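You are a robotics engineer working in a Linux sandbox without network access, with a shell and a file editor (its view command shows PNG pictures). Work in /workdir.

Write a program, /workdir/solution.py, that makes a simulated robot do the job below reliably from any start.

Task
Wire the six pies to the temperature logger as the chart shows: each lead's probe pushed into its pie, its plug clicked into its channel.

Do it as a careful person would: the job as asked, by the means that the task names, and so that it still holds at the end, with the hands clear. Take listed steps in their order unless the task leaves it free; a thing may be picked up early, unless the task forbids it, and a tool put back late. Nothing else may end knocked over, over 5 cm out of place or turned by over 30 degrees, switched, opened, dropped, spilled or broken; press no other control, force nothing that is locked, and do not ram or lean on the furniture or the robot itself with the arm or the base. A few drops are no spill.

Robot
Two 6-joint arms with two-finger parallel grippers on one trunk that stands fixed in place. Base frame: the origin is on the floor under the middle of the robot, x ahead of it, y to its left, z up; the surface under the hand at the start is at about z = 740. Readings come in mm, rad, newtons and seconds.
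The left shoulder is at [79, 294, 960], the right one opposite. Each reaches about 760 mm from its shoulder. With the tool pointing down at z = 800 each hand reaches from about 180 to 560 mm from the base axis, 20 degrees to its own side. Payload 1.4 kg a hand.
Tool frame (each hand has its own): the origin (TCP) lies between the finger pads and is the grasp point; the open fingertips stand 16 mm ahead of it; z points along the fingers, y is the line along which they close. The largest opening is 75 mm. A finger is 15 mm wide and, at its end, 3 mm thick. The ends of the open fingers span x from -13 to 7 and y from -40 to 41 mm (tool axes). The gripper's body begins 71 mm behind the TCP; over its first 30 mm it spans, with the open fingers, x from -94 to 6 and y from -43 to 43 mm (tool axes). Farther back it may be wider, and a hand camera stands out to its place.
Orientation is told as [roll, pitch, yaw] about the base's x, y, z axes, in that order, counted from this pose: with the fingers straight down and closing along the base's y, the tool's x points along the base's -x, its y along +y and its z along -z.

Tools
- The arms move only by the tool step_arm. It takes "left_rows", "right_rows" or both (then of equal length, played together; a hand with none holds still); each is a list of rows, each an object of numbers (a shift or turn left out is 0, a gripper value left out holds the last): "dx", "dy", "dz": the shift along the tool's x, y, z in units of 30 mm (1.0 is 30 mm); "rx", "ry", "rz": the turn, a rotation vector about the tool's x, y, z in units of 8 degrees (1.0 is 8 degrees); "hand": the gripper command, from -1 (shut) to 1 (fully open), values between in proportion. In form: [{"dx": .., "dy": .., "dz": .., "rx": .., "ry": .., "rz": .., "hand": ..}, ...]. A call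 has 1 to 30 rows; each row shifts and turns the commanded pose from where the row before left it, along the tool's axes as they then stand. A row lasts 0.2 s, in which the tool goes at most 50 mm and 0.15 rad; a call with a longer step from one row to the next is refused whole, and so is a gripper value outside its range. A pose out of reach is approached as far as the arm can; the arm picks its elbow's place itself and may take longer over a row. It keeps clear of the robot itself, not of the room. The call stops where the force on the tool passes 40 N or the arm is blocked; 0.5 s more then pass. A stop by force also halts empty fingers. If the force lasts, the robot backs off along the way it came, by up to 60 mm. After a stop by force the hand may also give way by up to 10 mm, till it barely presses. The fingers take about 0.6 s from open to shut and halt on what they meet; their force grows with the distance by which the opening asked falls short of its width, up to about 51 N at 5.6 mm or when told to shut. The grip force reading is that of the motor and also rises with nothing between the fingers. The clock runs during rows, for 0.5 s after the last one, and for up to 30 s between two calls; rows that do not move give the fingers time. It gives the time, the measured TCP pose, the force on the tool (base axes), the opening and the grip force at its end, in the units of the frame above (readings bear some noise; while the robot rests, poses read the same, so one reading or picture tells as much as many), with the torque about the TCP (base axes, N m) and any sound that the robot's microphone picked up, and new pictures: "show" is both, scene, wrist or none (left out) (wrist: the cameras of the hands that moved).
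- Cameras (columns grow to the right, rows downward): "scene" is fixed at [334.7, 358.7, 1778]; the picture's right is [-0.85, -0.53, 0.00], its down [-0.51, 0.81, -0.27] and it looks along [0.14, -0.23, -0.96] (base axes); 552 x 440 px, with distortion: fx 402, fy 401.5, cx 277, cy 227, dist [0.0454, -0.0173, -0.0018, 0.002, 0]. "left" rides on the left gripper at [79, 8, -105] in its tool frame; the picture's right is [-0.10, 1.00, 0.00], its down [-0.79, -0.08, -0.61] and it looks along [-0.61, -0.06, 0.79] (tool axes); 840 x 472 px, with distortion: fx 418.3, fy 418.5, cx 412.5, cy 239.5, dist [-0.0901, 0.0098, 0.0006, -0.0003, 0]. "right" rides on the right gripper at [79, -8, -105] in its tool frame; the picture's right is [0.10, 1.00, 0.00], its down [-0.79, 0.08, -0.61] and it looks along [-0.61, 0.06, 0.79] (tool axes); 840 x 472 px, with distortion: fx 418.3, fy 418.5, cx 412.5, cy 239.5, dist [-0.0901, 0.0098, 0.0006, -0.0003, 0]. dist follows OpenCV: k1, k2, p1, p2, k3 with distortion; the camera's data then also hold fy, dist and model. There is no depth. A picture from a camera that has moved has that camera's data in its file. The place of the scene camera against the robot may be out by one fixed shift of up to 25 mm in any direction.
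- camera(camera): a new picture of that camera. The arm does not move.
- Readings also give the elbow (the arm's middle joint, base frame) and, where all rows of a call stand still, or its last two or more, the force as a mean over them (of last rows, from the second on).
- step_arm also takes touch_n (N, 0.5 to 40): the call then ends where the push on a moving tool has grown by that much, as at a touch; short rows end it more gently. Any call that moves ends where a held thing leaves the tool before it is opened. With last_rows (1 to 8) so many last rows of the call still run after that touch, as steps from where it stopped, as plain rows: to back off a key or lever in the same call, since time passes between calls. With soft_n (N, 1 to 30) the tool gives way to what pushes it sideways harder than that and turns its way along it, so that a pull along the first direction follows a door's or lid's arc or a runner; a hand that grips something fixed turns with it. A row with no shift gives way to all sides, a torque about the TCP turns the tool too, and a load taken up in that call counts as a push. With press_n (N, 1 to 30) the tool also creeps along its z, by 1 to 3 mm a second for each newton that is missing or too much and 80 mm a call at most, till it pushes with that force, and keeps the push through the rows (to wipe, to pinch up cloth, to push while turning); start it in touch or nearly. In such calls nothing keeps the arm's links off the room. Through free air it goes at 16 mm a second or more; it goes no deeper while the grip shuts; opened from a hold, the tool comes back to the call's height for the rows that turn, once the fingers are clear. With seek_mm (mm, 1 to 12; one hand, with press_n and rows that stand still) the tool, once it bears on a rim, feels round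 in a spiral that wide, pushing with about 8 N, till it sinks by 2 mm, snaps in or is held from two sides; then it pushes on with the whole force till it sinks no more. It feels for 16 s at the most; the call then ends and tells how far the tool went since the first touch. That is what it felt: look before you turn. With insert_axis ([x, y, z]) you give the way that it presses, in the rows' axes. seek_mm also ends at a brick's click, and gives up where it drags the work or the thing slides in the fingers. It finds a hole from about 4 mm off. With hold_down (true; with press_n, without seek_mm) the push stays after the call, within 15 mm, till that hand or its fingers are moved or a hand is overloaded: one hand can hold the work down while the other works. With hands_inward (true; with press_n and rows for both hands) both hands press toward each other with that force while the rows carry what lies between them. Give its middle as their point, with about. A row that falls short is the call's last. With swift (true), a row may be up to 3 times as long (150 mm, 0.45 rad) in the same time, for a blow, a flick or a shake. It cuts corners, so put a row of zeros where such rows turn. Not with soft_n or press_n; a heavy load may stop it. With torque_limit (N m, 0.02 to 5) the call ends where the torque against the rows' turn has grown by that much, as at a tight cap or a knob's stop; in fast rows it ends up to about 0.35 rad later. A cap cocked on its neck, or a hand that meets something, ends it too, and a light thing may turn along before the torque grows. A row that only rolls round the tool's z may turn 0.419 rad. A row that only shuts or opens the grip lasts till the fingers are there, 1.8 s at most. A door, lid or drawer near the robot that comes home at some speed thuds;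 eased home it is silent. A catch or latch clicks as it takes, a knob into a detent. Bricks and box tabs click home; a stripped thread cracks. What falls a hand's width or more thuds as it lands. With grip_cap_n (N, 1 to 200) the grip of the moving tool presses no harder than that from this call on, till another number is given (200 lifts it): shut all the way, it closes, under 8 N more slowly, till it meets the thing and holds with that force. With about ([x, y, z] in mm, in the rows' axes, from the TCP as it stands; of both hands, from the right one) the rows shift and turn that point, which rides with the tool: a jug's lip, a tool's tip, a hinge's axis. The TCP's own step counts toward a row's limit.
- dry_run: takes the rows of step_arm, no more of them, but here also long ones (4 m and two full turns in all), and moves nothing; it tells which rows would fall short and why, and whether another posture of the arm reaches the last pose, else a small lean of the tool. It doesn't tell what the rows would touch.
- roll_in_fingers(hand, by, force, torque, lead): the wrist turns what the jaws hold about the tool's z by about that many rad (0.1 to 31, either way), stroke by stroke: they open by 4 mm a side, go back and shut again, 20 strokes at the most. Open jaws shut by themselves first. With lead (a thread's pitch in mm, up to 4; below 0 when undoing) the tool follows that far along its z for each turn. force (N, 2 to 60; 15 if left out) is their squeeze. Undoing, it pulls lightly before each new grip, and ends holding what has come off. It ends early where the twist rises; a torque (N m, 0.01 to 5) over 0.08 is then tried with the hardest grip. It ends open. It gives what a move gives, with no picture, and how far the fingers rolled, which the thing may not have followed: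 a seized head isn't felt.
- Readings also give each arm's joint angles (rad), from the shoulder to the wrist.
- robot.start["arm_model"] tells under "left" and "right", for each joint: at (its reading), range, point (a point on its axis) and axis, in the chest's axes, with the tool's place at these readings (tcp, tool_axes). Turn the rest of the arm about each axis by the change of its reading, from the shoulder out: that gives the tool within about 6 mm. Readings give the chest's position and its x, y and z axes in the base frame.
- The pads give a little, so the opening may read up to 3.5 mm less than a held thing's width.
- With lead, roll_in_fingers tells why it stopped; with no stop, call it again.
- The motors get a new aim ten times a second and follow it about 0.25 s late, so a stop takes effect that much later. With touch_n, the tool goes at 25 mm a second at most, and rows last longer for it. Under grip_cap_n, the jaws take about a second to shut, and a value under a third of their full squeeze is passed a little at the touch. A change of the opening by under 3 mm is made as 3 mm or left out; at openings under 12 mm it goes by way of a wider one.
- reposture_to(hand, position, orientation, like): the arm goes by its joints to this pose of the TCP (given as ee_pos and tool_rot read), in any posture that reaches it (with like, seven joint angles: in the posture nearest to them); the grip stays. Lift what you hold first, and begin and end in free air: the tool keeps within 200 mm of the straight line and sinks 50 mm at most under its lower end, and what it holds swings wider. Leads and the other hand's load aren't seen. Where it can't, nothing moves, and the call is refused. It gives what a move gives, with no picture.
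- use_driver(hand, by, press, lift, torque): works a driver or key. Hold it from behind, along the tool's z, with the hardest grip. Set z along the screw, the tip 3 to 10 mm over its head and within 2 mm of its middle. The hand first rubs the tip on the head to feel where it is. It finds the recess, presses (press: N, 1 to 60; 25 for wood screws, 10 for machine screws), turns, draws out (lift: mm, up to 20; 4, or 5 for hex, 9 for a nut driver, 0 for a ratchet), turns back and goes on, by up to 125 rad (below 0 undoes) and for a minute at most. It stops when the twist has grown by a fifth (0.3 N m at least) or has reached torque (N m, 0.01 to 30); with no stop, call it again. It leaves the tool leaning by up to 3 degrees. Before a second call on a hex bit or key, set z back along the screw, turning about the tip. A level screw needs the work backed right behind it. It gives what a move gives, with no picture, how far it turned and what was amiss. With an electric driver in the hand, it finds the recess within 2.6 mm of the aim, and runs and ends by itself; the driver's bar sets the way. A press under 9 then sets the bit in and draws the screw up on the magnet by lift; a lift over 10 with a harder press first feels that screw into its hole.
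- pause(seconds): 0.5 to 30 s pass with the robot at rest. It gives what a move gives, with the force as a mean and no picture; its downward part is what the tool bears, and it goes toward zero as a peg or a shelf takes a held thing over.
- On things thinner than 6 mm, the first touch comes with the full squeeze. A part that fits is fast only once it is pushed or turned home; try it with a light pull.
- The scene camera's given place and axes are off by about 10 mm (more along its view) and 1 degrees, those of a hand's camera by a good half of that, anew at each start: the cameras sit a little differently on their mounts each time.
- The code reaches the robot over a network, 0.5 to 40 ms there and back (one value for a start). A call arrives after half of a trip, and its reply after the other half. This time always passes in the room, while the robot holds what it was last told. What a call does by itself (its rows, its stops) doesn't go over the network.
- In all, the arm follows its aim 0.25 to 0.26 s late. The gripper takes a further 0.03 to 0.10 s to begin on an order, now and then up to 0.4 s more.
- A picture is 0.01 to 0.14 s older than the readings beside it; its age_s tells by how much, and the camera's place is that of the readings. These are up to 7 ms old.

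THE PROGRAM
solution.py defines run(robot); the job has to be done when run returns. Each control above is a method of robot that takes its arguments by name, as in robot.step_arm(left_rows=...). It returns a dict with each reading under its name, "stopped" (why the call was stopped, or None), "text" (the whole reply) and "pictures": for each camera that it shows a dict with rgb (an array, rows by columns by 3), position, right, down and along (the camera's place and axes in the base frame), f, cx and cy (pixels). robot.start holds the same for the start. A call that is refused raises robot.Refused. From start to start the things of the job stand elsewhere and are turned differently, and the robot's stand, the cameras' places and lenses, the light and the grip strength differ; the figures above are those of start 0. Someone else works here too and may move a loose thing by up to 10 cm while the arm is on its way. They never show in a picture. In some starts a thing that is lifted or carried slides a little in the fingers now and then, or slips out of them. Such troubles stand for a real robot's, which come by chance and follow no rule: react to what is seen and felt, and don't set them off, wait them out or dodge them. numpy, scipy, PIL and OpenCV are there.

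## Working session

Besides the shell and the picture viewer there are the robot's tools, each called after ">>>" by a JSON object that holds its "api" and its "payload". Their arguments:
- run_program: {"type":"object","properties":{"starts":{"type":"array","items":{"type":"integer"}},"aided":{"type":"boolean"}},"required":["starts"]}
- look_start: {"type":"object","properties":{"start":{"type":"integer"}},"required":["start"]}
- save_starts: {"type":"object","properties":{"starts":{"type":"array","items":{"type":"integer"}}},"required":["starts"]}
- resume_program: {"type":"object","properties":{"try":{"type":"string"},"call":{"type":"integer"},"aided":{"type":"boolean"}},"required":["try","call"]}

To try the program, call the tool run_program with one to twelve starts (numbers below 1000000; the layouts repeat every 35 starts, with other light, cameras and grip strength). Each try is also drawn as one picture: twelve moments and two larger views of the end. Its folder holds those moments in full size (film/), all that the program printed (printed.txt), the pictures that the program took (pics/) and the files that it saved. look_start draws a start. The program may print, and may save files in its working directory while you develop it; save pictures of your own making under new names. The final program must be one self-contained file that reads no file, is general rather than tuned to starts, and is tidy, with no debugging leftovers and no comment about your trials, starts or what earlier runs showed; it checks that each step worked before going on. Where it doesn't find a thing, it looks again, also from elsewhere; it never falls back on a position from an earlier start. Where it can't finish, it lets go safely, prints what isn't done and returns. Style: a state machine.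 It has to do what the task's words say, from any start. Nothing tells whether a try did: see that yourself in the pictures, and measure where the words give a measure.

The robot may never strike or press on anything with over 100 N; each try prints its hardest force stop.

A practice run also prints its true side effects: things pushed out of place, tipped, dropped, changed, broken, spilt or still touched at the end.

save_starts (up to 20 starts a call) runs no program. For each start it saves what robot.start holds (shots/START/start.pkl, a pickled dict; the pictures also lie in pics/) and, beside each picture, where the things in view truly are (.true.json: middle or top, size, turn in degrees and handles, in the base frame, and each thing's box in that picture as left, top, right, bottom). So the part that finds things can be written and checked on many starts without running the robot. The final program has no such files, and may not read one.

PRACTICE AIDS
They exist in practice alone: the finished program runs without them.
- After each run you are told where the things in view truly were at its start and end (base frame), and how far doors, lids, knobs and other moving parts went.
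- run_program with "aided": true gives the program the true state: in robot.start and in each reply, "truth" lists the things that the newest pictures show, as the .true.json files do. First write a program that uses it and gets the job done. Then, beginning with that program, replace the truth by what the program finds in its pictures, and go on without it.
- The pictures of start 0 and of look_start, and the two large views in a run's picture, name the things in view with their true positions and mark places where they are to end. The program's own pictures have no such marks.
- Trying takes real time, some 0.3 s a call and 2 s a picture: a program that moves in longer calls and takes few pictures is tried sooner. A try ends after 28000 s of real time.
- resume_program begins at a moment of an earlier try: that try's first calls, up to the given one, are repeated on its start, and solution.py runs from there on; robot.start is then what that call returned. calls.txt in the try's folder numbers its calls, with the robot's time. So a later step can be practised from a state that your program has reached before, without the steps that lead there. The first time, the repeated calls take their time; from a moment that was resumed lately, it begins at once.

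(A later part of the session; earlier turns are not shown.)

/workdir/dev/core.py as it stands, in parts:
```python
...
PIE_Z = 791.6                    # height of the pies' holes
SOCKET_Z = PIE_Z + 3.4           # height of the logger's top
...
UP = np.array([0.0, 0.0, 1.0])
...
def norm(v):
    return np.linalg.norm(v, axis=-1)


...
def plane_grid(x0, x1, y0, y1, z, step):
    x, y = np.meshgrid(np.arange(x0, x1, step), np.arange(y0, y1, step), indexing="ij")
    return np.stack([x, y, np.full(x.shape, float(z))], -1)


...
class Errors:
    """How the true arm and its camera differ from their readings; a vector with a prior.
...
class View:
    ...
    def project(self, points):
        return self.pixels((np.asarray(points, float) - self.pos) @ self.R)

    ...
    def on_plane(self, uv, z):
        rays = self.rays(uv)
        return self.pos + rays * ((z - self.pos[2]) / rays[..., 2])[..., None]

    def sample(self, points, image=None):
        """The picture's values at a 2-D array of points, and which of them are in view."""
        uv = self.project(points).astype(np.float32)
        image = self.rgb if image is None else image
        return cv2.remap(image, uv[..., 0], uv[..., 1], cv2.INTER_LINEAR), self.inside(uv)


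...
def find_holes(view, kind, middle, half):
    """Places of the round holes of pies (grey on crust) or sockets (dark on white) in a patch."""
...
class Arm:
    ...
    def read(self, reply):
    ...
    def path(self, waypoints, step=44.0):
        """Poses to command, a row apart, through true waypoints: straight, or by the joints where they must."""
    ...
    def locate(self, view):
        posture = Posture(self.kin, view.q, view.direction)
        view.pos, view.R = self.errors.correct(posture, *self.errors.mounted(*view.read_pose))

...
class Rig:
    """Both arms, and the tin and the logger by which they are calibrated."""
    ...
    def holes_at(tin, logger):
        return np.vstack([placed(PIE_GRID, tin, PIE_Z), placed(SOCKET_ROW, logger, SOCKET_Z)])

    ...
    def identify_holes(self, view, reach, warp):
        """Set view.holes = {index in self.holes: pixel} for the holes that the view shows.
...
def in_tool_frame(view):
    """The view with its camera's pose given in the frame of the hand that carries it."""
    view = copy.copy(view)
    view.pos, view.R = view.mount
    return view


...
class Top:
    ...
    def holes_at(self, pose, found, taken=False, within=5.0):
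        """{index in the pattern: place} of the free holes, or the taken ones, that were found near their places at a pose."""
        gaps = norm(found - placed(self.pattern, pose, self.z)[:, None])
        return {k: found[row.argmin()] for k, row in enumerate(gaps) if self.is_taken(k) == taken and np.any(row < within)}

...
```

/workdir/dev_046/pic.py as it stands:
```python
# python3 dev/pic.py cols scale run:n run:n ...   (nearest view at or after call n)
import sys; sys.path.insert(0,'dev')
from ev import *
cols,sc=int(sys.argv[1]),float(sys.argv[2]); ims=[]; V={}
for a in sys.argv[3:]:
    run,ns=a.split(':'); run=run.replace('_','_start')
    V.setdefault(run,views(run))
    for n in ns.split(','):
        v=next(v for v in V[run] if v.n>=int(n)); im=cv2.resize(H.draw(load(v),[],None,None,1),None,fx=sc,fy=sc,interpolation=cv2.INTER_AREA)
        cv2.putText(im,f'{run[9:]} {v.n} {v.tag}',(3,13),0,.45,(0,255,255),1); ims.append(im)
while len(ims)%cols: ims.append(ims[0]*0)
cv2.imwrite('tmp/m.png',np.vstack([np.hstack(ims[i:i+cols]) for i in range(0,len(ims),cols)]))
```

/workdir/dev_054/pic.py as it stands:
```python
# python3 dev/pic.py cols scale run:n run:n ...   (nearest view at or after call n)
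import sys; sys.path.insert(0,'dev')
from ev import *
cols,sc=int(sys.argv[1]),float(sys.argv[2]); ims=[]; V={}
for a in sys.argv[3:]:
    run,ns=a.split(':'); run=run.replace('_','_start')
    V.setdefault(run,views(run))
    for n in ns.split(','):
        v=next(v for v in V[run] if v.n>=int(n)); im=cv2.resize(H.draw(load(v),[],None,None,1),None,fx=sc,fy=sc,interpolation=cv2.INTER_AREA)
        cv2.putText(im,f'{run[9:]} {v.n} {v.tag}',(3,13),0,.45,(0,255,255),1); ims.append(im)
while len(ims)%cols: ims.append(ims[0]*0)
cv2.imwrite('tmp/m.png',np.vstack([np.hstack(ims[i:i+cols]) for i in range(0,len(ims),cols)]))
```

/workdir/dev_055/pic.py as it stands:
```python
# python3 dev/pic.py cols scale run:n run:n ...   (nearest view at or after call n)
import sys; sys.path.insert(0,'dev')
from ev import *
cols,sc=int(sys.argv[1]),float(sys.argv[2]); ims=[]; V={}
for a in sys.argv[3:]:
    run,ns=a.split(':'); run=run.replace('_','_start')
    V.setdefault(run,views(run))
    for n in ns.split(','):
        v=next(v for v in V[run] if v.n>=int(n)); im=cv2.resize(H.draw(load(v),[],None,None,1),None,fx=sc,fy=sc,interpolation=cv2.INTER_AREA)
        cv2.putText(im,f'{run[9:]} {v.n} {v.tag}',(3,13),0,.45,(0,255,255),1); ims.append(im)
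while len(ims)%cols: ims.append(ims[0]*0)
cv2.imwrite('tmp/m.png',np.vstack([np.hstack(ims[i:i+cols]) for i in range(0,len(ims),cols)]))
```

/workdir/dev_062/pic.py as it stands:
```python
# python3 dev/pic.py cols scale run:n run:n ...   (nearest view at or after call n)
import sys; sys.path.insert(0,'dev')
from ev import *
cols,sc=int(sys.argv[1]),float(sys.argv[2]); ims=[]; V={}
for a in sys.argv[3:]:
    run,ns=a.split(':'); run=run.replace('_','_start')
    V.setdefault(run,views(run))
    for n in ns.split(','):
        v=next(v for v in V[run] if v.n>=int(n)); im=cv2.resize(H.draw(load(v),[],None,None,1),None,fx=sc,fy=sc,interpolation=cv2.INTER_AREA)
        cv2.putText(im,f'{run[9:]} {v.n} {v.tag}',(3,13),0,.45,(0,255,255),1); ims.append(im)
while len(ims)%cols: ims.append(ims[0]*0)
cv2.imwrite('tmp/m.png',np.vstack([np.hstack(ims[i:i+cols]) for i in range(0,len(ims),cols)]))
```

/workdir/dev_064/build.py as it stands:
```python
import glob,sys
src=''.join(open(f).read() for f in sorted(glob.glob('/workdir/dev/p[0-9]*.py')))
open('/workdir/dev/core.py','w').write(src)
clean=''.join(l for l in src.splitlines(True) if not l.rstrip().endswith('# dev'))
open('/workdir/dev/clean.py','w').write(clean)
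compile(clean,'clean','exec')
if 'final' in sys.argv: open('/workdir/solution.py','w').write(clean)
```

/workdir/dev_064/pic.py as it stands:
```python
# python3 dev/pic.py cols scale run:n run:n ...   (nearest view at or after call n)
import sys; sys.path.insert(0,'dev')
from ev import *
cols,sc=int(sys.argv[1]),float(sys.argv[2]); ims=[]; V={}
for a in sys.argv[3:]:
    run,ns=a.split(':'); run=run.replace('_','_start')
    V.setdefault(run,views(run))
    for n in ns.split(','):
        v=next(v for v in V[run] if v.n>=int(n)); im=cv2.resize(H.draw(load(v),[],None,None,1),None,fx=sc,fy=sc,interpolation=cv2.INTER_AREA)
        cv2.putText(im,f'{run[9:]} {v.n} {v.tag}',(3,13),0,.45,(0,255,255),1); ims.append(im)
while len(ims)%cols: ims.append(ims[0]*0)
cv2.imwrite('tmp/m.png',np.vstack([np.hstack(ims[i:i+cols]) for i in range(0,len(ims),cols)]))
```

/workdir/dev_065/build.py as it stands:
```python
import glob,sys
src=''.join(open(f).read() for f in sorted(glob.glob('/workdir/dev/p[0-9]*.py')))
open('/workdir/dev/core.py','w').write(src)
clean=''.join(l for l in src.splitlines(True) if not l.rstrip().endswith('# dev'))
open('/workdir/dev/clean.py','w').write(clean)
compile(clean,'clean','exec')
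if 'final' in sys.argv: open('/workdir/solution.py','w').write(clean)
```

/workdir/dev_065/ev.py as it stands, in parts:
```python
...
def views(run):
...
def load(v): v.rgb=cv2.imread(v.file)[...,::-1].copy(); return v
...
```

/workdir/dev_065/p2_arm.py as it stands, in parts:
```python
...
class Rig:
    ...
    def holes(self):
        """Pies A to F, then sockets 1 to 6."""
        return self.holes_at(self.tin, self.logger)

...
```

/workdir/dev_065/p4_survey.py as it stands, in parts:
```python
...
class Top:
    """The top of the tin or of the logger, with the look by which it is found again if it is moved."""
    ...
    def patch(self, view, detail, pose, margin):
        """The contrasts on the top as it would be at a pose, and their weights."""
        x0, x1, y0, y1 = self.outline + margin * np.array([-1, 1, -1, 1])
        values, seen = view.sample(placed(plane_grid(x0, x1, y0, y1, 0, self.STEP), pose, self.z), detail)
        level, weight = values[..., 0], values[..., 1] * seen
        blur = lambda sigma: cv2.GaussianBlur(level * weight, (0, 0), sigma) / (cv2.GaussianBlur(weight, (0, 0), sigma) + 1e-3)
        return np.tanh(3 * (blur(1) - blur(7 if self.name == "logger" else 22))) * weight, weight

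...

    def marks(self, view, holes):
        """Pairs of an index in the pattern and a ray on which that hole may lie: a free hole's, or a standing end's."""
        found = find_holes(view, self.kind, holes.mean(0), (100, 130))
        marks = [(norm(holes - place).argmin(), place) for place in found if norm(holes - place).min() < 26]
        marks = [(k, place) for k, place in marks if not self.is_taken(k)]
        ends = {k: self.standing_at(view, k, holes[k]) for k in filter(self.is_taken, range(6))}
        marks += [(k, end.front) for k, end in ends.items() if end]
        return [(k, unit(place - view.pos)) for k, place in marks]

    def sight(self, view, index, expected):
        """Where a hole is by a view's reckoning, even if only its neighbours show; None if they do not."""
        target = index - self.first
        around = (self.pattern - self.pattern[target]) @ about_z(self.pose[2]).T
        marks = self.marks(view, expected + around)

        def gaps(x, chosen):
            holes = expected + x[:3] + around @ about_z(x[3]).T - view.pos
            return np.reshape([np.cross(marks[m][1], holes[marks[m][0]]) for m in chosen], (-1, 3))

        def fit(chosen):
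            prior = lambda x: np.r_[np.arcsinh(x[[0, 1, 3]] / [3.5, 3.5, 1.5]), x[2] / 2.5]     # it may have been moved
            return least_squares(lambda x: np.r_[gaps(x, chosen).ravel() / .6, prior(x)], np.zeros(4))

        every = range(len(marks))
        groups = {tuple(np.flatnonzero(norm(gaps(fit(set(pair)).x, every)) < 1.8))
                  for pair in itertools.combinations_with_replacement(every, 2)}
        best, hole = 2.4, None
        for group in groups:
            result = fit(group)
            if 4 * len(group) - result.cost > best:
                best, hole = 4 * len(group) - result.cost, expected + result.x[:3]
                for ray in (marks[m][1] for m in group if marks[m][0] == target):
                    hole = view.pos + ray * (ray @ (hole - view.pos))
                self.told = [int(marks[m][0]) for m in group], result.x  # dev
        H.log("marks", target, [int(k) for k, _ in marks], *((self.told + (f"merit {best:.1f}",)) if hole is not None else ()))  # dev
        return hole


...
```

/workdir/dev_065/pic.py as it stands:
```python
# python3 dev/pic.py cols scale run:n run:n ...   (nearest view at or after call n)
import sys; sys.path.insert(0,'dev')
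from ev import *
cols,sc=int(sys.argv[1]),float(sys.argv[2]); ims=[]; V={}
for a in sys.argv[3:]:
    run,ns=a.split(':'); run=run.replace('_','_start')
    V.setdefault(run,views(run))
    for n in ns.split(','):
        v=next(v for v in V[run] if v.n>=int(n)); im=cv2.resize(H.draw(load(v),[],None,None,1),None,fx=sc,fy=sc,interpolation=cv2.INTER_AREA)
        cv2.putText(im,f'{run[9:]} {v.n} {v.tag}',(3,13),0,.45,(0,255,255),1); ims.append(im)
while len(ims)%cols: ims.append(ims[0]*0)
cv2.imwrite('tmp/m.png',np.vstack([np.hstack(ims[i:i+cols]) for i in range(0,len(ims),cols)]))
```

View /workdir/tmp/m.png

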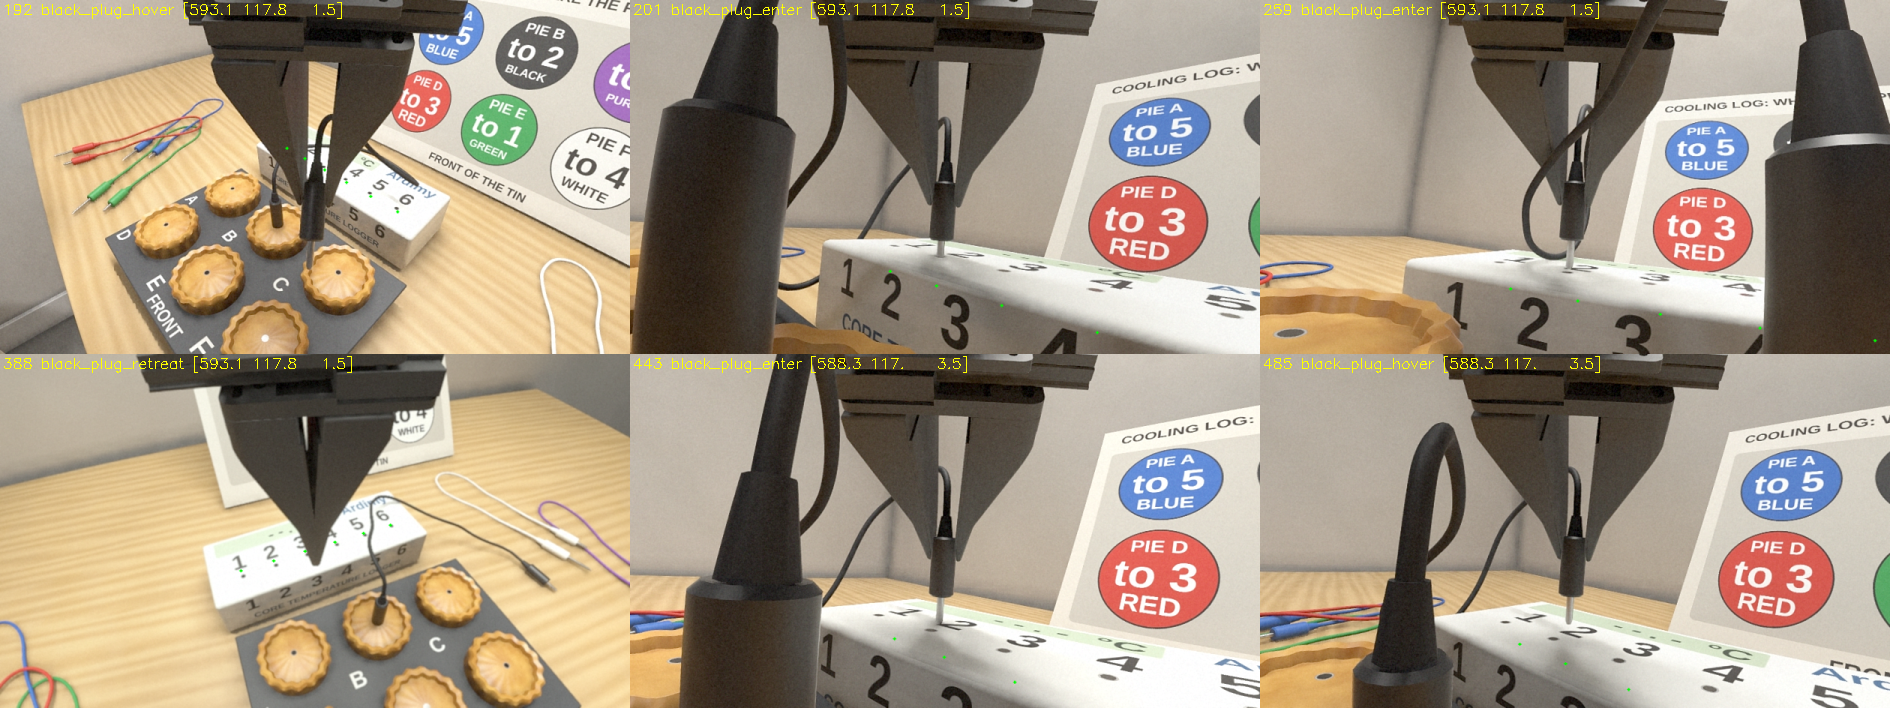

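```bash
cd /workdir; cat > dev/t100.py <<'E'
import sys; sys.path.insert(0,'dev')
from ev import *
import re
run='066_start671'; vs=views(run); H.log=lambda *a: print('      ',*a) if a[0]=='marks' else None
log=open(f'runs/{run}/log.txt').read()
for n in (201,206,259,264,317,322,438,443,449,496,501,559):
    v=load(next(v for v in vs if v.n==n))
    f=max((f for f in glob.glob(f'runs/{run}/ck/*_enter.pkl') if int(f.split('/')[-1].split('_')[0])<n),key=lambda f:int(f.split('/')[-1].split('_')[0]))
    job=pickle.load(open(f,'rb')); h=job.held; t=in_tool_frame(v)
    tip=v.pos+v.R@t.R.T@(h.tip-t.pos); hole=job.hole
    print(n,'tip-hole',tip-hole,'eye above',round(v.pos[2]-tip[2]))
    s=job.rig.tops[1].sight(v,7,np.r_[hole[:2],tip[2]])
    if s is not None: print('       miss',v.on_plane(v.project(s),tip[2])-tip)
E
python3 dev/t100.py; grep -h calibrated runs/06[0256]_*/log.txt | awk '{print int($6)}' | sort -n | tr '\n' ' '; grep -n "def calibrate_arm" -A36 dev/p4_survey.py; grep -n "def find_holes" -A34 dev/p4_survey.py
```

```text
201 tip-hole [2.3 1.5 7. ] eye above 27
       marks 1 []
206 tip-hole [-6.9  0.7  5.5] eye above 32
       marks 1 []
259 tip-hole [ 5.8  8.2 12.1] eye above 22
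       marks 1 []
264 tip-hole [-1.9 -1.5 11.4] eye above 22
       marks 1 []
317 tip-hole [ 4.9  7.7 12.4] eye above 21
       marks 1 []
322 tip-hole [-0.2  2.3 11.8] eye above 23
       marks 1 []
438 tip-hole [3.1 5.2 5.2] eye above 35
       marks 1 []
443 tip-hole [ 3.1  8.  12.3] eye above 33
       marks 1 []
449 tip-hole [ 1.8  4.1 13. ] eye above 34
       marks 1 []
496 tip-hole [ 7.7  7.6 13.1] eye above 32
       marks 1 []
501 tip-hole [ 1.8  1.  12.6] eye above 34
       marks 1 []
559 tip-hole [ 4.4 10.5 11.7] eye above 26
       marks 1 []
3 3 3 3 3 4 4 4 4 4 4 4 4 4 5 5 5 5 5 5 5 5 5 5 5 6 6 6 6 6 6 6 6 6 6 6 6 7 7 7 7 7 7 7 7 7 7 7 7 7 7 8 8 8 9 9 9 9 9 9 9 9 9 9 9 9 9 9 9 10 10 10 10 10 10 10 10 11 11 11 11 11 11 12 12 12 12 12 13 14 14 15 15 24 26 37 110:def calibrate_arm(rig, arm):
111-    """Look at tin and logger from postures like those of the work."""
112-    tin, logger = np.r_[rig.tin[:2], PIE_Z], np.r_[rig.logger[:2], SOCKET_Z]
113-    between = (2 * tin + logger) / 3
114-    radial = heading(between - arm.base)
115-    s = arm.side
116-    looks = [(between, 300, -s * 10, 0, 3), (between, 270, radial, 10, 5), (tin, 270, -s * 5, -12, 6),
117-             (tin, 260, radial - s * 40, 5, 8), (between + [0, s * 130, 0], 290, s * 10, 0, 0),
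118-             (between, 270, -s * 85, 15, 8), (between, 280, radial - s * 25, 45, 16), (tin, 230, radial, 35, 10),
119-             (logger, 220, radial + s * 10, 35, 5), (between, 290, s * 15, 30, 12)]
120-    for look in looks:
121-        arm.move(viewpoint(arm, *look), opening=0)
122-        view = arm.look()
123-        if len(rig.identify_holes(view, *((60, .18) if len(arm.sightings) < 2 else (25, .1)))) >= 4:
124-            arm.sightings.append(view)
125-            rig.calibrate()
126-    H.log("calibrated", arm.name, len(arm.sightings), np.sum(((arm.errors.values - Errors.MEAN) / Errors.SPREAD) ** 2))  # dev
127-    if len(arm.sightings) < 5:
128-        raise Trouble("the %s camera does not see enough of the holes" % arm.name)
129-
130-
131-class Top:
132-    """The top of the tin or of the logger, with the look by which it is found again if it is moved."""
133-
134-    STEP = 1.5
135-    # The kinds of hole and of end, the index of the first hole, their pattern, the height and the outline.
136-    SHAPES = {"tin": ("pie", "probe", 0, PIE_GRID, PIE_Z, (-96, 81, -128, 128)),
137-              "logger": ("socket", "plug", 6, SOCKET_ROW, SOCKET_Z, (-34, 62, -127, 127))}
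138-
139-    def __init__(self, rig, name, views):
140-        self.rig, self.name = rig, name
141-        self.first_place, self.pushes = self.pose[:2].copy(), 0
142-        self.kind, self.end_kind, self.first, self.pattern, self.z, self.outline = self.SHAPES[name]
143-        detail, weight = np.moveaxis([self.patch(view, self.detail(view), self.pose, 0) for view in views], 1, 0)
144-        self.look = np.float32(detail.sum(0) / (weight.sum(0) + .5))
145-
146-    @property
```

```bash
cd /workdir; grep -h "def find_holes" -B8 -A30 dev/p[12]*.py; grep -h "def identify_holes" -A52 dev/p2_arm.py; grep calibrated runs/06[0256]_*/log.txt | awk '$6>20'; sed -n '/^class Errors/,/def mounted/p' dev/p1_geom.py | head -24
```

```text
def ring_kernel(inner, outer):
    n = int(outer) + 1
    radius = np.hypot(*np.mgrid[-n:n + 1, -n:n + 1])
    return ((radius >= inner) & (radius <= outer)).astype(np.uint8)


def find_holes(view, kind, middle, half):
    """Places of the round holes of pies (grey on crust) or sockets (dark on white) in a patch."""
    step = .7
    z = PIE_Z if kind == "pie" else SOCKET_Z
    grid = plane_grid(middle[0] - half[0], middle[0] + half[0], middle[1] - half[1], middle[1] + half[1], z, step)
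    image, seen = view.sample(grid)
    red, green, blue = cv2.split(cv2.GaussianBlur(image.astype(np.float32) + 3, (0, 0), .6 / step))
    warmth = (red - blue) / (red + blue)
    if kind == "pie":
        level, fits, kernel = red - blue, seen & (warmth > .2), ring_kernel(4.8 / step, 8 / step)
    else:
        level, fits, kernel = green, seen & (warmth < .22) & (green > 45), ring_kernel(5.3 / step, 6.3 / step)
    around = cv2.erode(level * fits, kernel)
    score = (around - level) / np.maximum(cv2.dilate(level, kernel), 5) * (around > 8)
    n = int(4.5 / step)
    offsets = np.stack(np.mgrid[-n:n + 1, -n:n + 1], -1)
    holes = []
    for i, j in np.argwhere((score == cv2.dilate(score, np.ones((11, 11)))) & (score > .2)):
        if n <= i < score.shape[0] - n and n <= j < score.shape[1] - n:
            depth = (around[i, j] - level[i - n:i + n + 1, j - n:j + n + 1]) / (around[i, j] - level[i, j])
            weight = np.clip(depth - .25, 0, .5) * (norm(offsets) <= n)
            if 2 * step * np.sqrt(np.sum(weight > .25) / np.pi) > 2.9:
                holes.append(grid[i, j] + np.r_[step * np.tensordot(weight, offsets) / weight.sum(), 0])
    return np.reshape(holes, (-1, 3))


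def match_pattern(model, found, reach, warp, tolerance):
    """Pairs {model index: found index} under the best shift (up to reach) and turn or scale (up to warp)."""
    model, found = model[:, 0] + 1j * model[:, 1], found[:, 0] + 1j * found[:, 1]
    best, pairs = 0, {}
    for i, j in itertools.combinations(range(len(model)), 2):
    def identify_holes(self, view, reach, warp):
        """Set view.holes = {index in self.holes: pixel} for the holes that the view shows.

        A part of the row of sockets counts only where it cannot be mistaken for another part."""
        holes, view.holes = self.holes, {}
        for first, kind, half in ((0, "pie", (85, 115)), (6, "socket", (45, 110))):
            pattern = holes[first:first + 6]
            found = find_holes(view, kind, pattern.mean(0), np.add(half, max(reach, 25)))
            pairs = match_pattern(pattern, found, reach, warp, 3 + 30 * warp)
            if len(pairs) >= (3 if kind == "pie" or reach < SOCKET_PITCH / 2 else 6):
                view.holes.update({first + k: view.project(found[j]) for k, j in pairs.items()})
                self.fit_view(view, holes[list(view.holes)], np.array(list(view.holes.values())))
                reach = 14
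            reach = reach if self.row_is_known() else 60
        return view.holes
runs/060_start642/log.txt:[63 56] calibrated right 8 37.984255623681165
runs/066_start642/log.txt:[63 55] calibrated right 10 26.54826996797762
runs/066_start671/log.txt:[66 53] calibrated right 10 24.80864346227433
class Errors:
    """How the true arm and its camera differ from their readings; a vector with a prior.

    It holds the camera's mount, a shift of the arm's base, each joint's angle error as a sum
    of the terms of Posture, and the skew of each joint's axis. Angles are in degrees."""

    MEAN = np.concatenate([np.zeros(9), np.zeros(24), [0, 0, .3, .3, 0, 0], [0, .05, 0, .1, .05, .05],
                           [-.11, -.04, 0, -.03, -.08, -.02], np.zeros(12)])
    SPREAD = np.concatenate([[7, 7, 9, .9, .9, .9, 1.5, 1.5, 1.5], [2] * 6, [.9] * 6, [.3] * 12,
                             [.01, .2, .3, .6, .5, .3], [.01, .1, .1, .2, .25, .4], [.04] * 6, [.4] * 12])
    OFFSETS = slice(9, 15)           # the constant parts of the joints' angle errors

    def __init__(self, values):
        self.values = values

    def correct(self, posture, p, R):
        """True pose of something on the hand that is read at (p, R)."""
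        x = self.values
        angle = np.sum(posture.terms * x[9:51].reshape(7, 6), -2)
        skew = np.sum(posture.across * x[51:].reshape(2, 6, 1), -3)
        turns = rot(np.radians(posture.axes * angle[..., None] + skew))
        for k in range(5, -1, -1):
            pivot = posture.points[..., k, :]
            p, R = pivot + turn(turns[..., k, :, :], p - pivot), turns[..., k, :, :] @ R
```

```bash
cd /workdir; cat > dev/t101.py <<'E'
import sys; sys.path.insert(0,'dev')
from ev import *
run='066_start671'; vs=views(run); ims=[]
for n,dz in ((206,11),(264,11.5),(443,12),(501,12)):
    v=load(next(v for v in vs if v.n==n)); hs=Rig.holes_at(v.tin,v.logger)[6:]; c=hs[1]
    row=[]
    for z in (SOCKET_Z+dz,):
        g=plane_grid(c[0]-40,c[0]+50,c[1]-110,c[1]+60,z,.4); im=v.sample(g)[0][::-1,::-1,::-1]; row.append(im)
    uv=v.project(c+dz*UP).astype(int); im=v.rgb[uv[1]-45:uv[1]+30,uv[0]-150:uv[0]+100][::-1,::-1,::-1]; row.append(cv2.resize(im,(750,len(row[0])),interpolation=cv2.INTER_CUBIC))
    ims.append(np.hstack(row))
cv2.imwrite('tmp/m.png',np.vstack(ims))
E
python3 dev/t101.py
```

```text
(no output)
```

View /workdir/tmp/m.png

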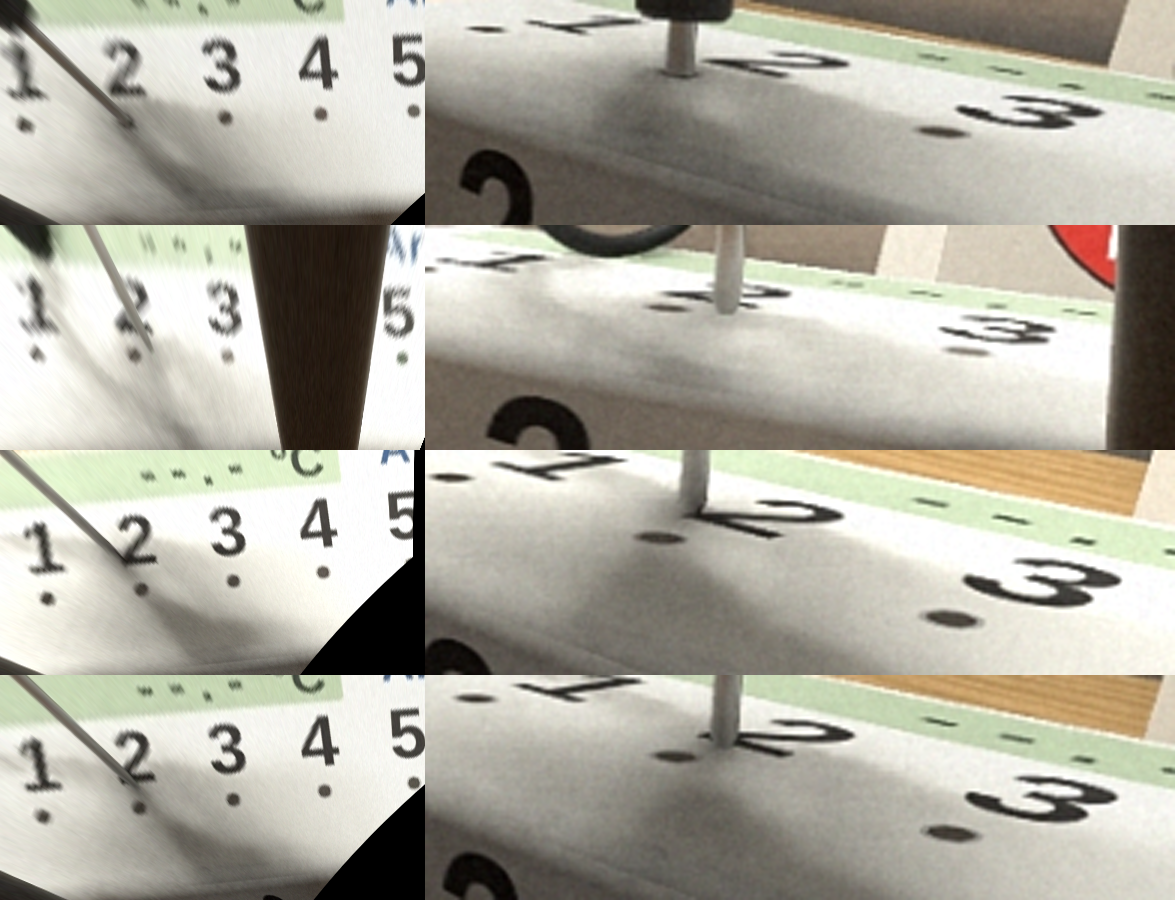

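```bash
cd /workdir; python3 - <<'E'
import glob
f=[f for f in glob.glob('dev/p[12]_*.py') if 'def find_holes' in open(f).read()][0]
s=open(f).read()
s=s.replace('''def find_holes(view, kind, middle, half):
    """Places of the round holes of pies (grey on crust) or sockets (dark on white) in a patch."""
    step = .7
    z = PIE_Z if kind == "pie" else SOCKET_Z
''','''def find_holes(view, kind, middle, half, rise=0):
    """Places of the round holes of pies (grey on crust) or sockets (dark on white) in a patch, at their height plus a rise."""
    step = .7
    z = rise + (PIE_Z if kind == "pie" else SOCKET_Z)
''')
open(f,'w').write(s)
s=open('dev/p4_survey.py').read()
def rep(a,b):
    global s
    assert s.count(a)==1,a
    s=s.replace(a,b)
rep('def marks(self, view, holes):','def marks(self, view, holes, rise):')
rep('holes.mean(0), (100, 130))\n        marks','holes.mean(0), (100, 130), rise)\n        marks')
rep('''    def sight(self, view, index, expected):
        """Where a hole is by a view's reckoning, even if only its neighbours show; None if they do not."""
''','''    def sight(self, view, index, expected):
        """Where a hole is by a view's reckoning, even if only its neighbours show; None if they do not.

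        An outstretched arm can be far out in its height, so other heights count too if three marks bear them out."""
        best, hole = self.fit_marks(view, index, expected, 0)
        if hole is None or norm(hole - expected) > 8:
            for rise in (-15, -10, -5, 5, 10, 15):
                merit, other = self.fit_marks(view, index, np.r_[expected[:2], self.z + rise], rise)
                if merit > max(best, 8):
                    best, hole = merit, other
        return hole

    def fit_marks(self, view, index, expected, rise):
        """The merit of the marks that agree best with the pattern about an expected hole, and that hole by them or None."""
''')
rep('self.marks(view, expected + around)','self.marks(view, expected + around, rise)')
rep('''H.log("marks", target,''','''H.log("marks", *(["rise", rise] if rise else []), target,''')
rep('''else ()))  # dev
        return hole
''','''else ()))  # dev
        return best, hole
''')
open('dev/p4_survey.py','w').write(s)
E
python3 dev/build.py; cat > dev/t102.py <<'E'
# replay of Top.sight on all hover/enter views: what do the other heights change?
import sys; sys.path.insert(0,'dev')
from ev import *
import re
from multiprocessing import Pool
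H.log=lambda *a: None
num=lambda f:int(f.split('/')[-1].split('_')[0])
def one(run):
    vs=views(run); out=[]; cks=sorted(glob.glob(f'runs/{run}/ck/*_enter.pkl')+glob.glob(f'runs/{run}/ck/*_hover.pkl'),key=num)
    log=open(f'runs/{run}/log.txt').read(); ns=set()
    for m in re.finditer(r'\[(\d+) \d+\] marks \d \[[^\]]*\](?: \[[^\]]*\] \[([^\]]*)\])?',log):
        if m[2] is None or norm(np.array(m[2].split(),float)[:3])>7.5: ns.add(int(m[1]))
    for v in vs:
        if v.n not in ns or not v.tag.endswith(('hover','enter')): continue
        job=pickle.load(open([f for f in cks if num(f)<v.n and f.endswith(v.tag+'.pkl')][-1],'rb')); i=job.task.hole; top=job.rig.tops[i//6]
        job.rig.tin,job.rig.logger=v.tin,v.logger
        e=job.rig.holes[i] if v.tag.endswith('hover') else job.hole; load(v); t=time.time()
        a=top.fit_marks(v,i,e,0)[1]; b=top.sight(v,i,e)
        out.append((run,v.n,v.tag,None if a is None else a-e,None if b is None else b-e,time.time()-t))
    return out
if __name__=='__main__':
    runs=[r.split('/')[-1] for r in sorted(sum((glob.glob(f'runs/{r}_*') for r in sys.argv[1:]),[]))]
    R=sum(Pool(2).map(one,runs),[]); ch=[r for r in R if (r[3] is None)!=(r[4] is None) or r[3] is not None and norm(r[3]-r[4])>.01]
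    print(len(R),'tried',len(ch),'changed; longest',max(r[5] for r in R))
    own=[r for r in ch if r[0]=='066_start671' and 'black_plug' in r[2]]
    print('671 black plug',len(own),'of',sum(r[0]=='066_start671' and 'black_plug' in r[2] for r in R),np.min([r[4] for r in own],0),np.max([r[4] for r in own],0))
    for r in [r for r in ch if not(r[0]=='066_start671' and 'black_plug' in r[2])][:40]: print(*r[:5])
E
time python3 dev/t102.py 060 062 065 066; grep -h "def calibrate(self" -A40 dev/p2_arm.py
```

```text
144 tried 70 changed; longest 2.4234800338745117
671 black plug 63 of 67 [-9.5 -3.9 11.1] [ 3.   7.2 14.9]
060_start642 990 red_plug_hover [6.5 2.2 5.4] [6.2 2.3 5.7]
066_start650 608 green_plug_hover [-11.6   2.1  -1.8] [-11.7   2.1  -1.7]
066_start671 763 white_plug_hover [-2.7 -3.2 10.1] [-4.7 -5.  11.4]
066_start671 768 white_plug_hover [3.9 2.8 7.6] [ 0.5  0.7 11.3]
066_start671 773 white_plug_hover [2.6 2.4 9.9] [ 0.6  0.7 11.1]
066_start671 854 purple_plug_hover [1.3 0.8 8.4] [-0.7 -0.8  9.7]
066_start671 859 purple_plug_hover [1.8 0.4 8.8] [-0.3 -1.2 10.2]
    def calibrate(self):
        """Fit both arms' errors and the places of tin and logger to everything that was measured.

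        The joints' play shifts all holes of one view together, and holes that fit badly count less."""
        size = len(Errors.MEAN)
        data = []
        for arm in self.arms:
            views = arm.sightings
            seen = [(i, k, uv) for i, view in enumerate(views) for k, uv in view.holes.items()]
            stack = lambda get: np.array([get(view) for view in views])
            posture = Posture(arm.kin, stack(lambda v: v.q), stack(lambda v: v.direction)) if views else None
            data.append((posture, stack(lambda v: v.read_pose[0]), stack(lambda v: v.read_pose[1]),
                         [np.array(c) for c in zip(*seen)], [np.array(c) for c in zip(*arm.fingertips)]))
        places = np.r_[self.tin, self.logger]

        def misfit(x, which):
            posture, p, R, seen, tips = data[which]
            scaled = x[6 + which * size:][:size]
            errors, parts = Errors(Errors.MEAN + scaled * Errors.SPREAD), [np.zeros((0, 2))]
            if seen:
                p, R = errors.correct(posture, *errors.mounted(p, R))
                index, hole, uv = seen
                points = self.holes_at(x[:3], x[3:6])[hole]
                parts.append((self.lens.pixels(turn(inverse(R[index]), points - p[index])) - uv) / .7)
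            if tips:
                p, R = errors.mounted(*self.arms[which].mount)
                parts.append((self.lens.pixels((tips[0] - p) @ R) - tips[1]) / .5)
            return np.r_[np.vstack(parts).ravel(), scaled]

        x = np.concatenate([places] + [(arm.errors.values - Errors.MEAN) / Errors.SPREAD for arm in self.arms])
        for _ in range(8):
            normal, gradient = np.diag(np.r_[np.full(6, 1e-3), np.zeros(2 * size)]), np.zeros(len(x))
            for which in (0, 1):
                free = np.r_[:6, 6 + which * size:6 + (which + 1) * size]
                r = misfit(x, which)
                J = np.array([misfit(x + 1e-3 * (np.arange(len(x)) == k), which) - r for k in free]) / 1e-3
                of_view = [i for i, view in enumerate(self.arms[which].sightings) for _ in range(2 * len(view.holes))]
                of_view = np.r_[of_view, np.full(len(r) - len(of_view), np.nan)]
                play = J[6:][Errors.OFFSETS].T * PLAY / Errors.SPREAD[Errors.OFFSETS]
                scatter = np.eye(len(r)) + play @ play.T * (of_view == of_view[:, None])
                weighted = np.linalg.solve(scatter + np.diag(np.linalg.solve(scatter, r) ** 2 / 16 * ~np.isnan(of_view)), J.T).T
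real	1m32.076s
user	1m47.922s
sys	0m18.135s
```

```bash
cd /workdir; cat > dev/t103.py <<'E'
import sys; sys.path.insert(0,'dev')
from ev import *
H.log=lambda *a: None
run=sys.argv[1]; vs=views(run); job=pickle.load(open(glob.glob(f'runs/{run}/ck/*_plan.pkl')[0],'rb')); rig=job.rig
print(rig.tin,rig.logger, [len(a.fingertips) for a in rig.arms])
for arm in rig.arms:
    print(arm.name,'mount',arm.errors.values[:9],'big',[(int(k),round(float(x),1)) for k,x in enumerate((arm.errors.values-Errors.MEAN)/Errors.SPREAD) if abs(x)>1.3])
arm=rig.right
for v in [v for v in vs if v.tag=='survey' and v.arm=='right'][-10:]:
    load(v); v.arm=arm; arm.locate(v); P=v.project(rig.holes); rig.row_is_known=lambda: True
    h=rig.identify_holes(v,25,.1); print(v.n,v.tin,v.logger,{k:round(float(norm(P[k]-uv)),1) for k,uv in sorted(h.items())})
E
python3 dev/t103.py 066_start671; python3 dev/t103.py 062_start671 | head -3
```

```text
[449.6  98.5   1.7] [593.1 117.8   1.5] [7, 8]
left mount [-4.4  0.3 -5.7 -0.3  0.4  0.2 -0.1  0.2  0.5] big [(12, -1.7), (14, -1.4)]
right mount [ -4.4  -2.3 -11.1  -0.8   0.5   0.4   0.1  -0.2  -0.5] big [(11, 1.4), (29, -1.6), (35, -1.3), (51, -1.4)]
48 [453.  103.9   2.6] [596.1 125.4   2.4] {np.int64(0): 0.3, np.int64(2): 0.7, np.int64(3): 0.4, np.int64(4): 0.7, np.int64(5): 0.9, np.int64(9): 0.4, np.int64(10): 0.6, np.int64(11): 0.6}
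50 [451.5 101.6   2.2] [594.8 122.2   2. ] {np.int64(0): 1.8, np.int64(2): 2.0, np.int64(3): 2.0, np.int64(4): 2.0, np.int64(5): 2.0, np.int64(8): 1.9, np.int64(9): 1.9, np.int64(10): 1.9, np.int64(11): 2.0}
52 [451.6 101.7   2.2] [594.9 122.3   2.1] {np.int64(2): 0.9, np.int64(3): 1.0, np.int64(4): 1.0, np.int64(5): 0.8}
54 [451.3 101.1   2.1] [594.6 121.4   2. ] {np.int64(1): 1.2, np.int64(2): 1.0, np.int64(3): 1.3, np.int64(4): 1.1, np.int64(5): 0.9, np.int64(6): 1.2, np.int64(7): 1.3, np.int64(8): 1.2, np.int64(9): 1.3, np.int64(10): 1.3, np.int64(11): 1.3}
56 [451.1 100.6   2.1] [594.5 120.9   1.9] {np.int64(0): 1.2, np.int64(1): 1.0, np.int64(2): 1.0, np.int64(3): 1.3, np.int64(4): 1.0, np.int64(5): 0.7, np.int64(6): 1.6, np.int64(7): 1.4, np.int64(8): 1.4, np.int64(9): 1.3, np.int64(10): 1.3}
58 [450.8 100.2   2. ] [594.2 120.3   1.8] {np.int64(1): 2.0, np.int64(2): 2.4, np.int64(3): 1.7, np.int64(4): 2.0, np.int64(5): 2.4, np.int64(6): 1.3, np.int64(7): 1.5, np.int64(8): 1.6, np.int64(9): 1.8, np.int64(10): 2.0, np.int64(11): 2.3}
60 [451.  100.7   2.1] [594.4 120.9   1.9] {np.int64(0): 1.9, np.int64(1): 2.3, np.int64(3): 1.7, np.int64(4): 1.9, np.int64(6): 2.0, np.int64(7): 2.2, np.int64(8): 2.3, np.int64(9): 2.5, np.int64(10): 2.9, np.int64(11): 3.5}
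62 [450.8 100.1   2. ] [594.2 120.2   1.8] {np.int64(0): 1.1, np.int64(1): 1.1, np.int64(2): 1.7, np.int64(3): 1.1, np.int64(4): 0.9, np.int64(6): 0.8, np.int64(7): 0.9, np.int64(8): 1.1, np.int64(9): 1.2, np.int64(10): 1.4, np.int64(11): 1.5}
64 [450.9 100.3   2. ] [594.2 120.4   1.8] {np.int64(6): 1.8, np.int64(7): 1.8, np.int64(8): 1.8, np.int64(9): 1.7, np.int64(10): 1.7, np.int64(11): 1.6}
66 [450.4  99.5   1.9] [593.8 119.2   1.7] {np.int64(0): 2.8, np.int64(1): 2.4, np.int64(2): 2.0, np.int64(4): 3.2, np.int64(5): 2.6, np.int64(6): 2.1, np.int64(7): 1.9, np.int64(8): 1.9, np.int64(9): 1.8, np.int64(10): 1.6, np.int64(11): 1.5}
[452.2 101.1   2. ] [595.6 121.2   1.8] [7, 8]
left mount [-1.2  1.1 -8.6 -0.3 -0.5  0.7 -0.1 -0.1 -0.2] big [(12, -1.7), (51, 1.7)]
right mount [ -3.5  -2.  -11.2  -0.6   0.2   0.4   0.1   0.1   0.1] big []
```

```bash
cd /workdir; cat > solution.py <<'E'
import sys; sys.path.insert(0,'/workdir/dev')
from core import *
import harness as H
def run(robot):
    job=H.load('066_start671/ck/187_black_plug_hover.pkl',robot)
    H.STOP=lambda job: job.state in ('choose','recover')
    job.run()
E
```

```text
(no output)
```

>>> {"api": "resume_program", "payload": {"try": "066_start671", "call": 187, "aided": true}}

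```text
start 671: the program ran to its end; ended at 218 s after 52 calls; force stops 0; side effects: none; picture: runs/067_start671/film.png
truly, at the start (base frame, mm): red lead middle [476.0, 477.0, 747.0]; red probe middle [350.0, 519.0, 746.0], turned -101.0 degrees; red plug middle [349.0, 480.0, 746.0], turned -102.0 degrees; blue lead middle [560.0, 496.0, 743.0]; blue probe middle [436.0, 446.0, 746.0], turned -60.0 degrees; blue plug middle [461.0, 417.0, 746.0], turned -60.0 degrees; green lead middle [467.0, 415.0, 743.0]; green probe middle [343.0, 362.0, 746.0], turned -59.0 degrees; green plug middle [368.0, 333.0, 746.0], turned -58.0 degrees; black lead middle [616.0, -81.0, 743.0]; black probe middle [483.0, -89.0, 746.0], turned -80.0 degrees; black plug middle [495.0, -125.0, 746.0], turned -80.0 degrees; white lead middle [632.0, -158.0, 743.0]; white probe middle [500.0, -186.0, 746.0], turned -68.0 degrees; white plug middle [520.0, -219.0, 746.0], turned -68.0 degrees; purple lead middle [508.0, -251.0, 742.0]
truly, at the end (base frame, mm): red lead middle [476.0, 477.0, 747.0]; red probe middle [350.0, 519.0, 746.0], turned -101.0 degrees; red plug middle [349.0, 480.0, 746.0], turned -102.0 degrees; blue lead middle [560.0, 496.0, 743.0]; blue probe middle [436.0, 446.0, 746.0], turned -60.0 degrees; blue plug middle [461.0, 417.0, 746.0], turned -60.0 degrees; green lead middle [467.0, 415.0, 743.0]; green probe middle [343.0, 362.0, 746.0], turned -59.0 degrees; green plug middle [368.0, 333.0, 746.0], turned -58.0 degrees; black lead middle [543.0, 202.0, 822.0]; black probe middle [480.0, 107.0, 798.0], turned -61.0 degrees; black plug middle [579.0, 181.0, 807.0], turned -33.0 degrees; white lead middle [632.0, -158.0,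 743.0]; white probe middle [500.0, -186.0, 746.0], turned -68.0 degrees; white plug middle [520.0, -219.0, 746.0], turned -68.0 degrees; purple lead middle [508.0, -251.0, 742.0]
not done: the white probe, the white plug, the purple plug, the purple probe, the green plug, the green probe, the blue probe, the blue plug, the red probe, the red plug
```

```bash
cd /workdir; grep -E "STATE|touch |brushed|stir|sink|caught|TROUBLE|press" runs/067_start671/log.txt | cut -c1-125 | head -40
```

```text
[187 170] STATE black_plug_hover cpu1
[195 177] STATE black_plug_enter cpu2
[201 182] touch 0 miss -4.6 -4.5 seen True depth 2.2 by reading [-5.6 -2.   2.2] [2.6 2.6 6.4]
[202 187] brushed [ 0.5 -0.7 -1.5] [ 1.8  1.7 -0.6] cramped [0, 1, 8, 9, 10, 11, 12, 13, 14, 15]
[206 191] touch 1 miss 14.1 -0.4 seen True depth 3.9 by reading [ 1.6 -1.9  3.9] [-1.4 -0.2  1.7]
[208 193] stir 6.5 [ 0.4  0.7 -2.6] [2.6 1.8 3.8]
[210 195] sink 11.4 [ 1.8  1.7 10.2]
[212 196] caught 3.7 [-1.3  3.7  3.1] [ 0.6 -3.5 -0.3]
[214 197] caught 8.3 [ 4.5 -2.2  3.1] [-2.7  1.8  2.8]
[216 198] STATE black_plug_push cpu3
[218 200] press 12 depth 0.6 [-1.6 -1.6 -4.5] [-4.8 -5.1 11.7] 3 None False
[220 201] press 16 depth 3.9 [-2.5 -2.6 -7.7] [-4.4 -4.1 18.1] 3 None False
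[222 202] press 20 depth 11.7 [ -4.2  -4.6 -15.6] [-5.7 -6.5 22. ] 3 None True
[224 203] press 24 depth 16.2 [ -4.1  -6.3 -19.8] [-9.5 -7.7 23.6] 3 None True
[226 205] press 10.0 depth 5.8 [-0.7 -1.7 -9. ] [-9.7 -8.9 14.1] 3 None True
[228 206] press 4 depth 1.6 [-0.4 -0.1 -5.2] [-2.4 -1.7  5.8] 3 None True
[229 208] STATE black_plug_release cpu3
[238 216] STATE choose cpu3 [579.0, 181.0, 807.0] 1
```

```bash
cd /workdir; grep -E "STATE.*(seek|approach|recover|hooked|unhook)|TROUBLE|RESYNC|HELD" runs/066_start671/log.txt | awk '/white_probe_seek/{f=1} f' | cut -c1-110; echo; for d in runs/066_*; do echo -n "$(grep -oE 'touch [0-9]' $d/log.txt | sort | tail -1 | cut -c7) "; done; echo; grep -E "RESYNC|HELD|MOVED" runs/066_*/log.txt | grep -v start671 | cut -c6-150
```

```text
[643 629] STATE white_probe_seek cpu26
[647 634] STATE white_probe_approach cpu27 [500.0, -186.0, 746.0] 90
[725 704] STATE white_plug_seek cpu30
[729 709] STATE white_plug_approach cpu30 [496.0, -149.0, 748.0] 81
[818 793] STATE purple_plug_seek cpu34
[822 797] STATE purple_plug_approach cpu35
[888 858] RESYNC right stopped in row 5 (right hand): the force on the tool passed its limit at 40 N (the read
[901 868] STATE purple_probe_seek cpu38
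[911 876] STATE purple_probe_approach cpu40
[989 949] STATE green_plug_seek cpu43
[993 952] STATE green_plug_approach cpu44 [368.0, 333.0, 746.0] 90
[1084 1034] STATE green_probe_seek cpu48
[1088 1038] STATE green_probe_approach cpu48 [399.0, 377.0, 746.0] 90
[1171 1112] STATE blue_probe_seek cpu51
[1211 1168] STATE blue_probe_approach cpu79 [432.0, 452.0, 746.0] 90
[1241 1196] STATE blue_probe_seek cpu81
[1267 1227] STATE blue_probe_approach cpu96 [432.0, 452.0, 746.0] 90
[1284 1240] TROUBLE the fingers did not close on the blue probe alone
[1284 1240] STATE blue_probe_recover cpu97 [403.0, 448.0, 751.0] 87
[1301 1256] STATE blue_probe_seek cpu97
[1305 1258] STATE blue_probe_approach cpu98 [403.0, 446.0, 746.0] 90

3 2 1 1 2 4 4 1 5 3 2 7 
066_start544/log.txt:[83 76] RESYNC right None [18.7 10.7 -5. ] ['t: 75.6']
066_start544/log.txt:[102 97] RESYNC right None [-17.9 -12.   -7.6] ['t: 97.2']
066_start544/log.txt:[645 563] RESYNC left None [18.9 -8.2 -1.4] ['t: 563.3']
066_start544/log.txt:[666 587] RESYNC left None [-16.6  11.2  -8.1] ['t: 586.9']
066_start642/log.txt:[1072 995] HELD BACK [514.6  55.2 882.1] [ 6.3 -9.3 23.4] [ 5.4 -2.2 -4.8]
066_start647/log.txt:[301 288] RESYNC right stopped in row 3 (right hand): the force on the tool passed its limit at 40 N (the readings are from 
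066_start650/log.txt:[610 563] MOVED logger [-6.1  1.6  3. ] [2]
066_start668/log.txt:[363 341] MOVED logger [-15.7  -0.   -8.9] [0, 2, 3]
```

```bash
cd /workdir; for r in 062 065 066; do echo $r $(cat $(ls runs/${r}_*/log.txt | grep -v 066_start671) | grep -oE 'touch [0-9]' | sort | uniq -c | awk '{print $1}'); done; awk '/^\[1171 /{f=1} /^\[1242 /{f=0} f' runs/066_start671/log.txt | grep -vE "nudge|grasp plan|match|suspects" | cut -c1-170 | awk 'NR<=4||NR>=17' | head -16; python3 dev/pic.py 3 0.7 066_671:1086,1173,1270
```

```text
062 145 145 24 9 6 2 1 1
065 144 144 18 1
066 132 132 12 5 3 1
[1171 1112] STATE choose cpu51 [398.0, 103.0, 798.0] 0
[1171 1112] STATE blue_probe_seek cpu51
[1173 1114] ends blue | probe [456.  444.4 745.9] -25 q0.62 s0.91 l0.06 f0.97 False
[1175 1116] ends blue | plug [460.5 443.7 745.9] -28 q0.58 s0.79 l0.07 f1.00 False
[1193 1137] ends blue
[1195 1140] underneath -98 1.0
[1195 1140] underneath -20 0.966783
[1195 1140] ends blue | plug [453.7 442.5 752.7] -35 q0.74 s0.96 l0.01 f1.00 False | plug [466.3 234.8 751.7] 14 q0.71 s0.86 l0.02 f0.73 False
[1197 1146] ends blue | plug [455.1 446.4 758.2] -21 q0.54 s0.71 l0.30 f1.00 True
[1199 1149] ends blue | probe [478.8 237.  757.2] 31 q0.56 s0.83 l0.01 f0.56 False
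[1201 1152] ends blue | probe [456.5 443.7 745.9] -24 q0.49 s0.96 l0.42 f0.99 True
[1203 1155] ends blue | plug [455.7 445.5 755.1] -24 q0.61 s0.79 l0.09 f1.00 False
[1205 1158] ends blue | probe [458.7 443.3 751.4] -22 q0.50 s0.68 l0.02 f0.94 False
[1207 1162] ends blue
[1209 1164] underneath -22 1.0
[1209 1164] underneath -98 0.99488604
```

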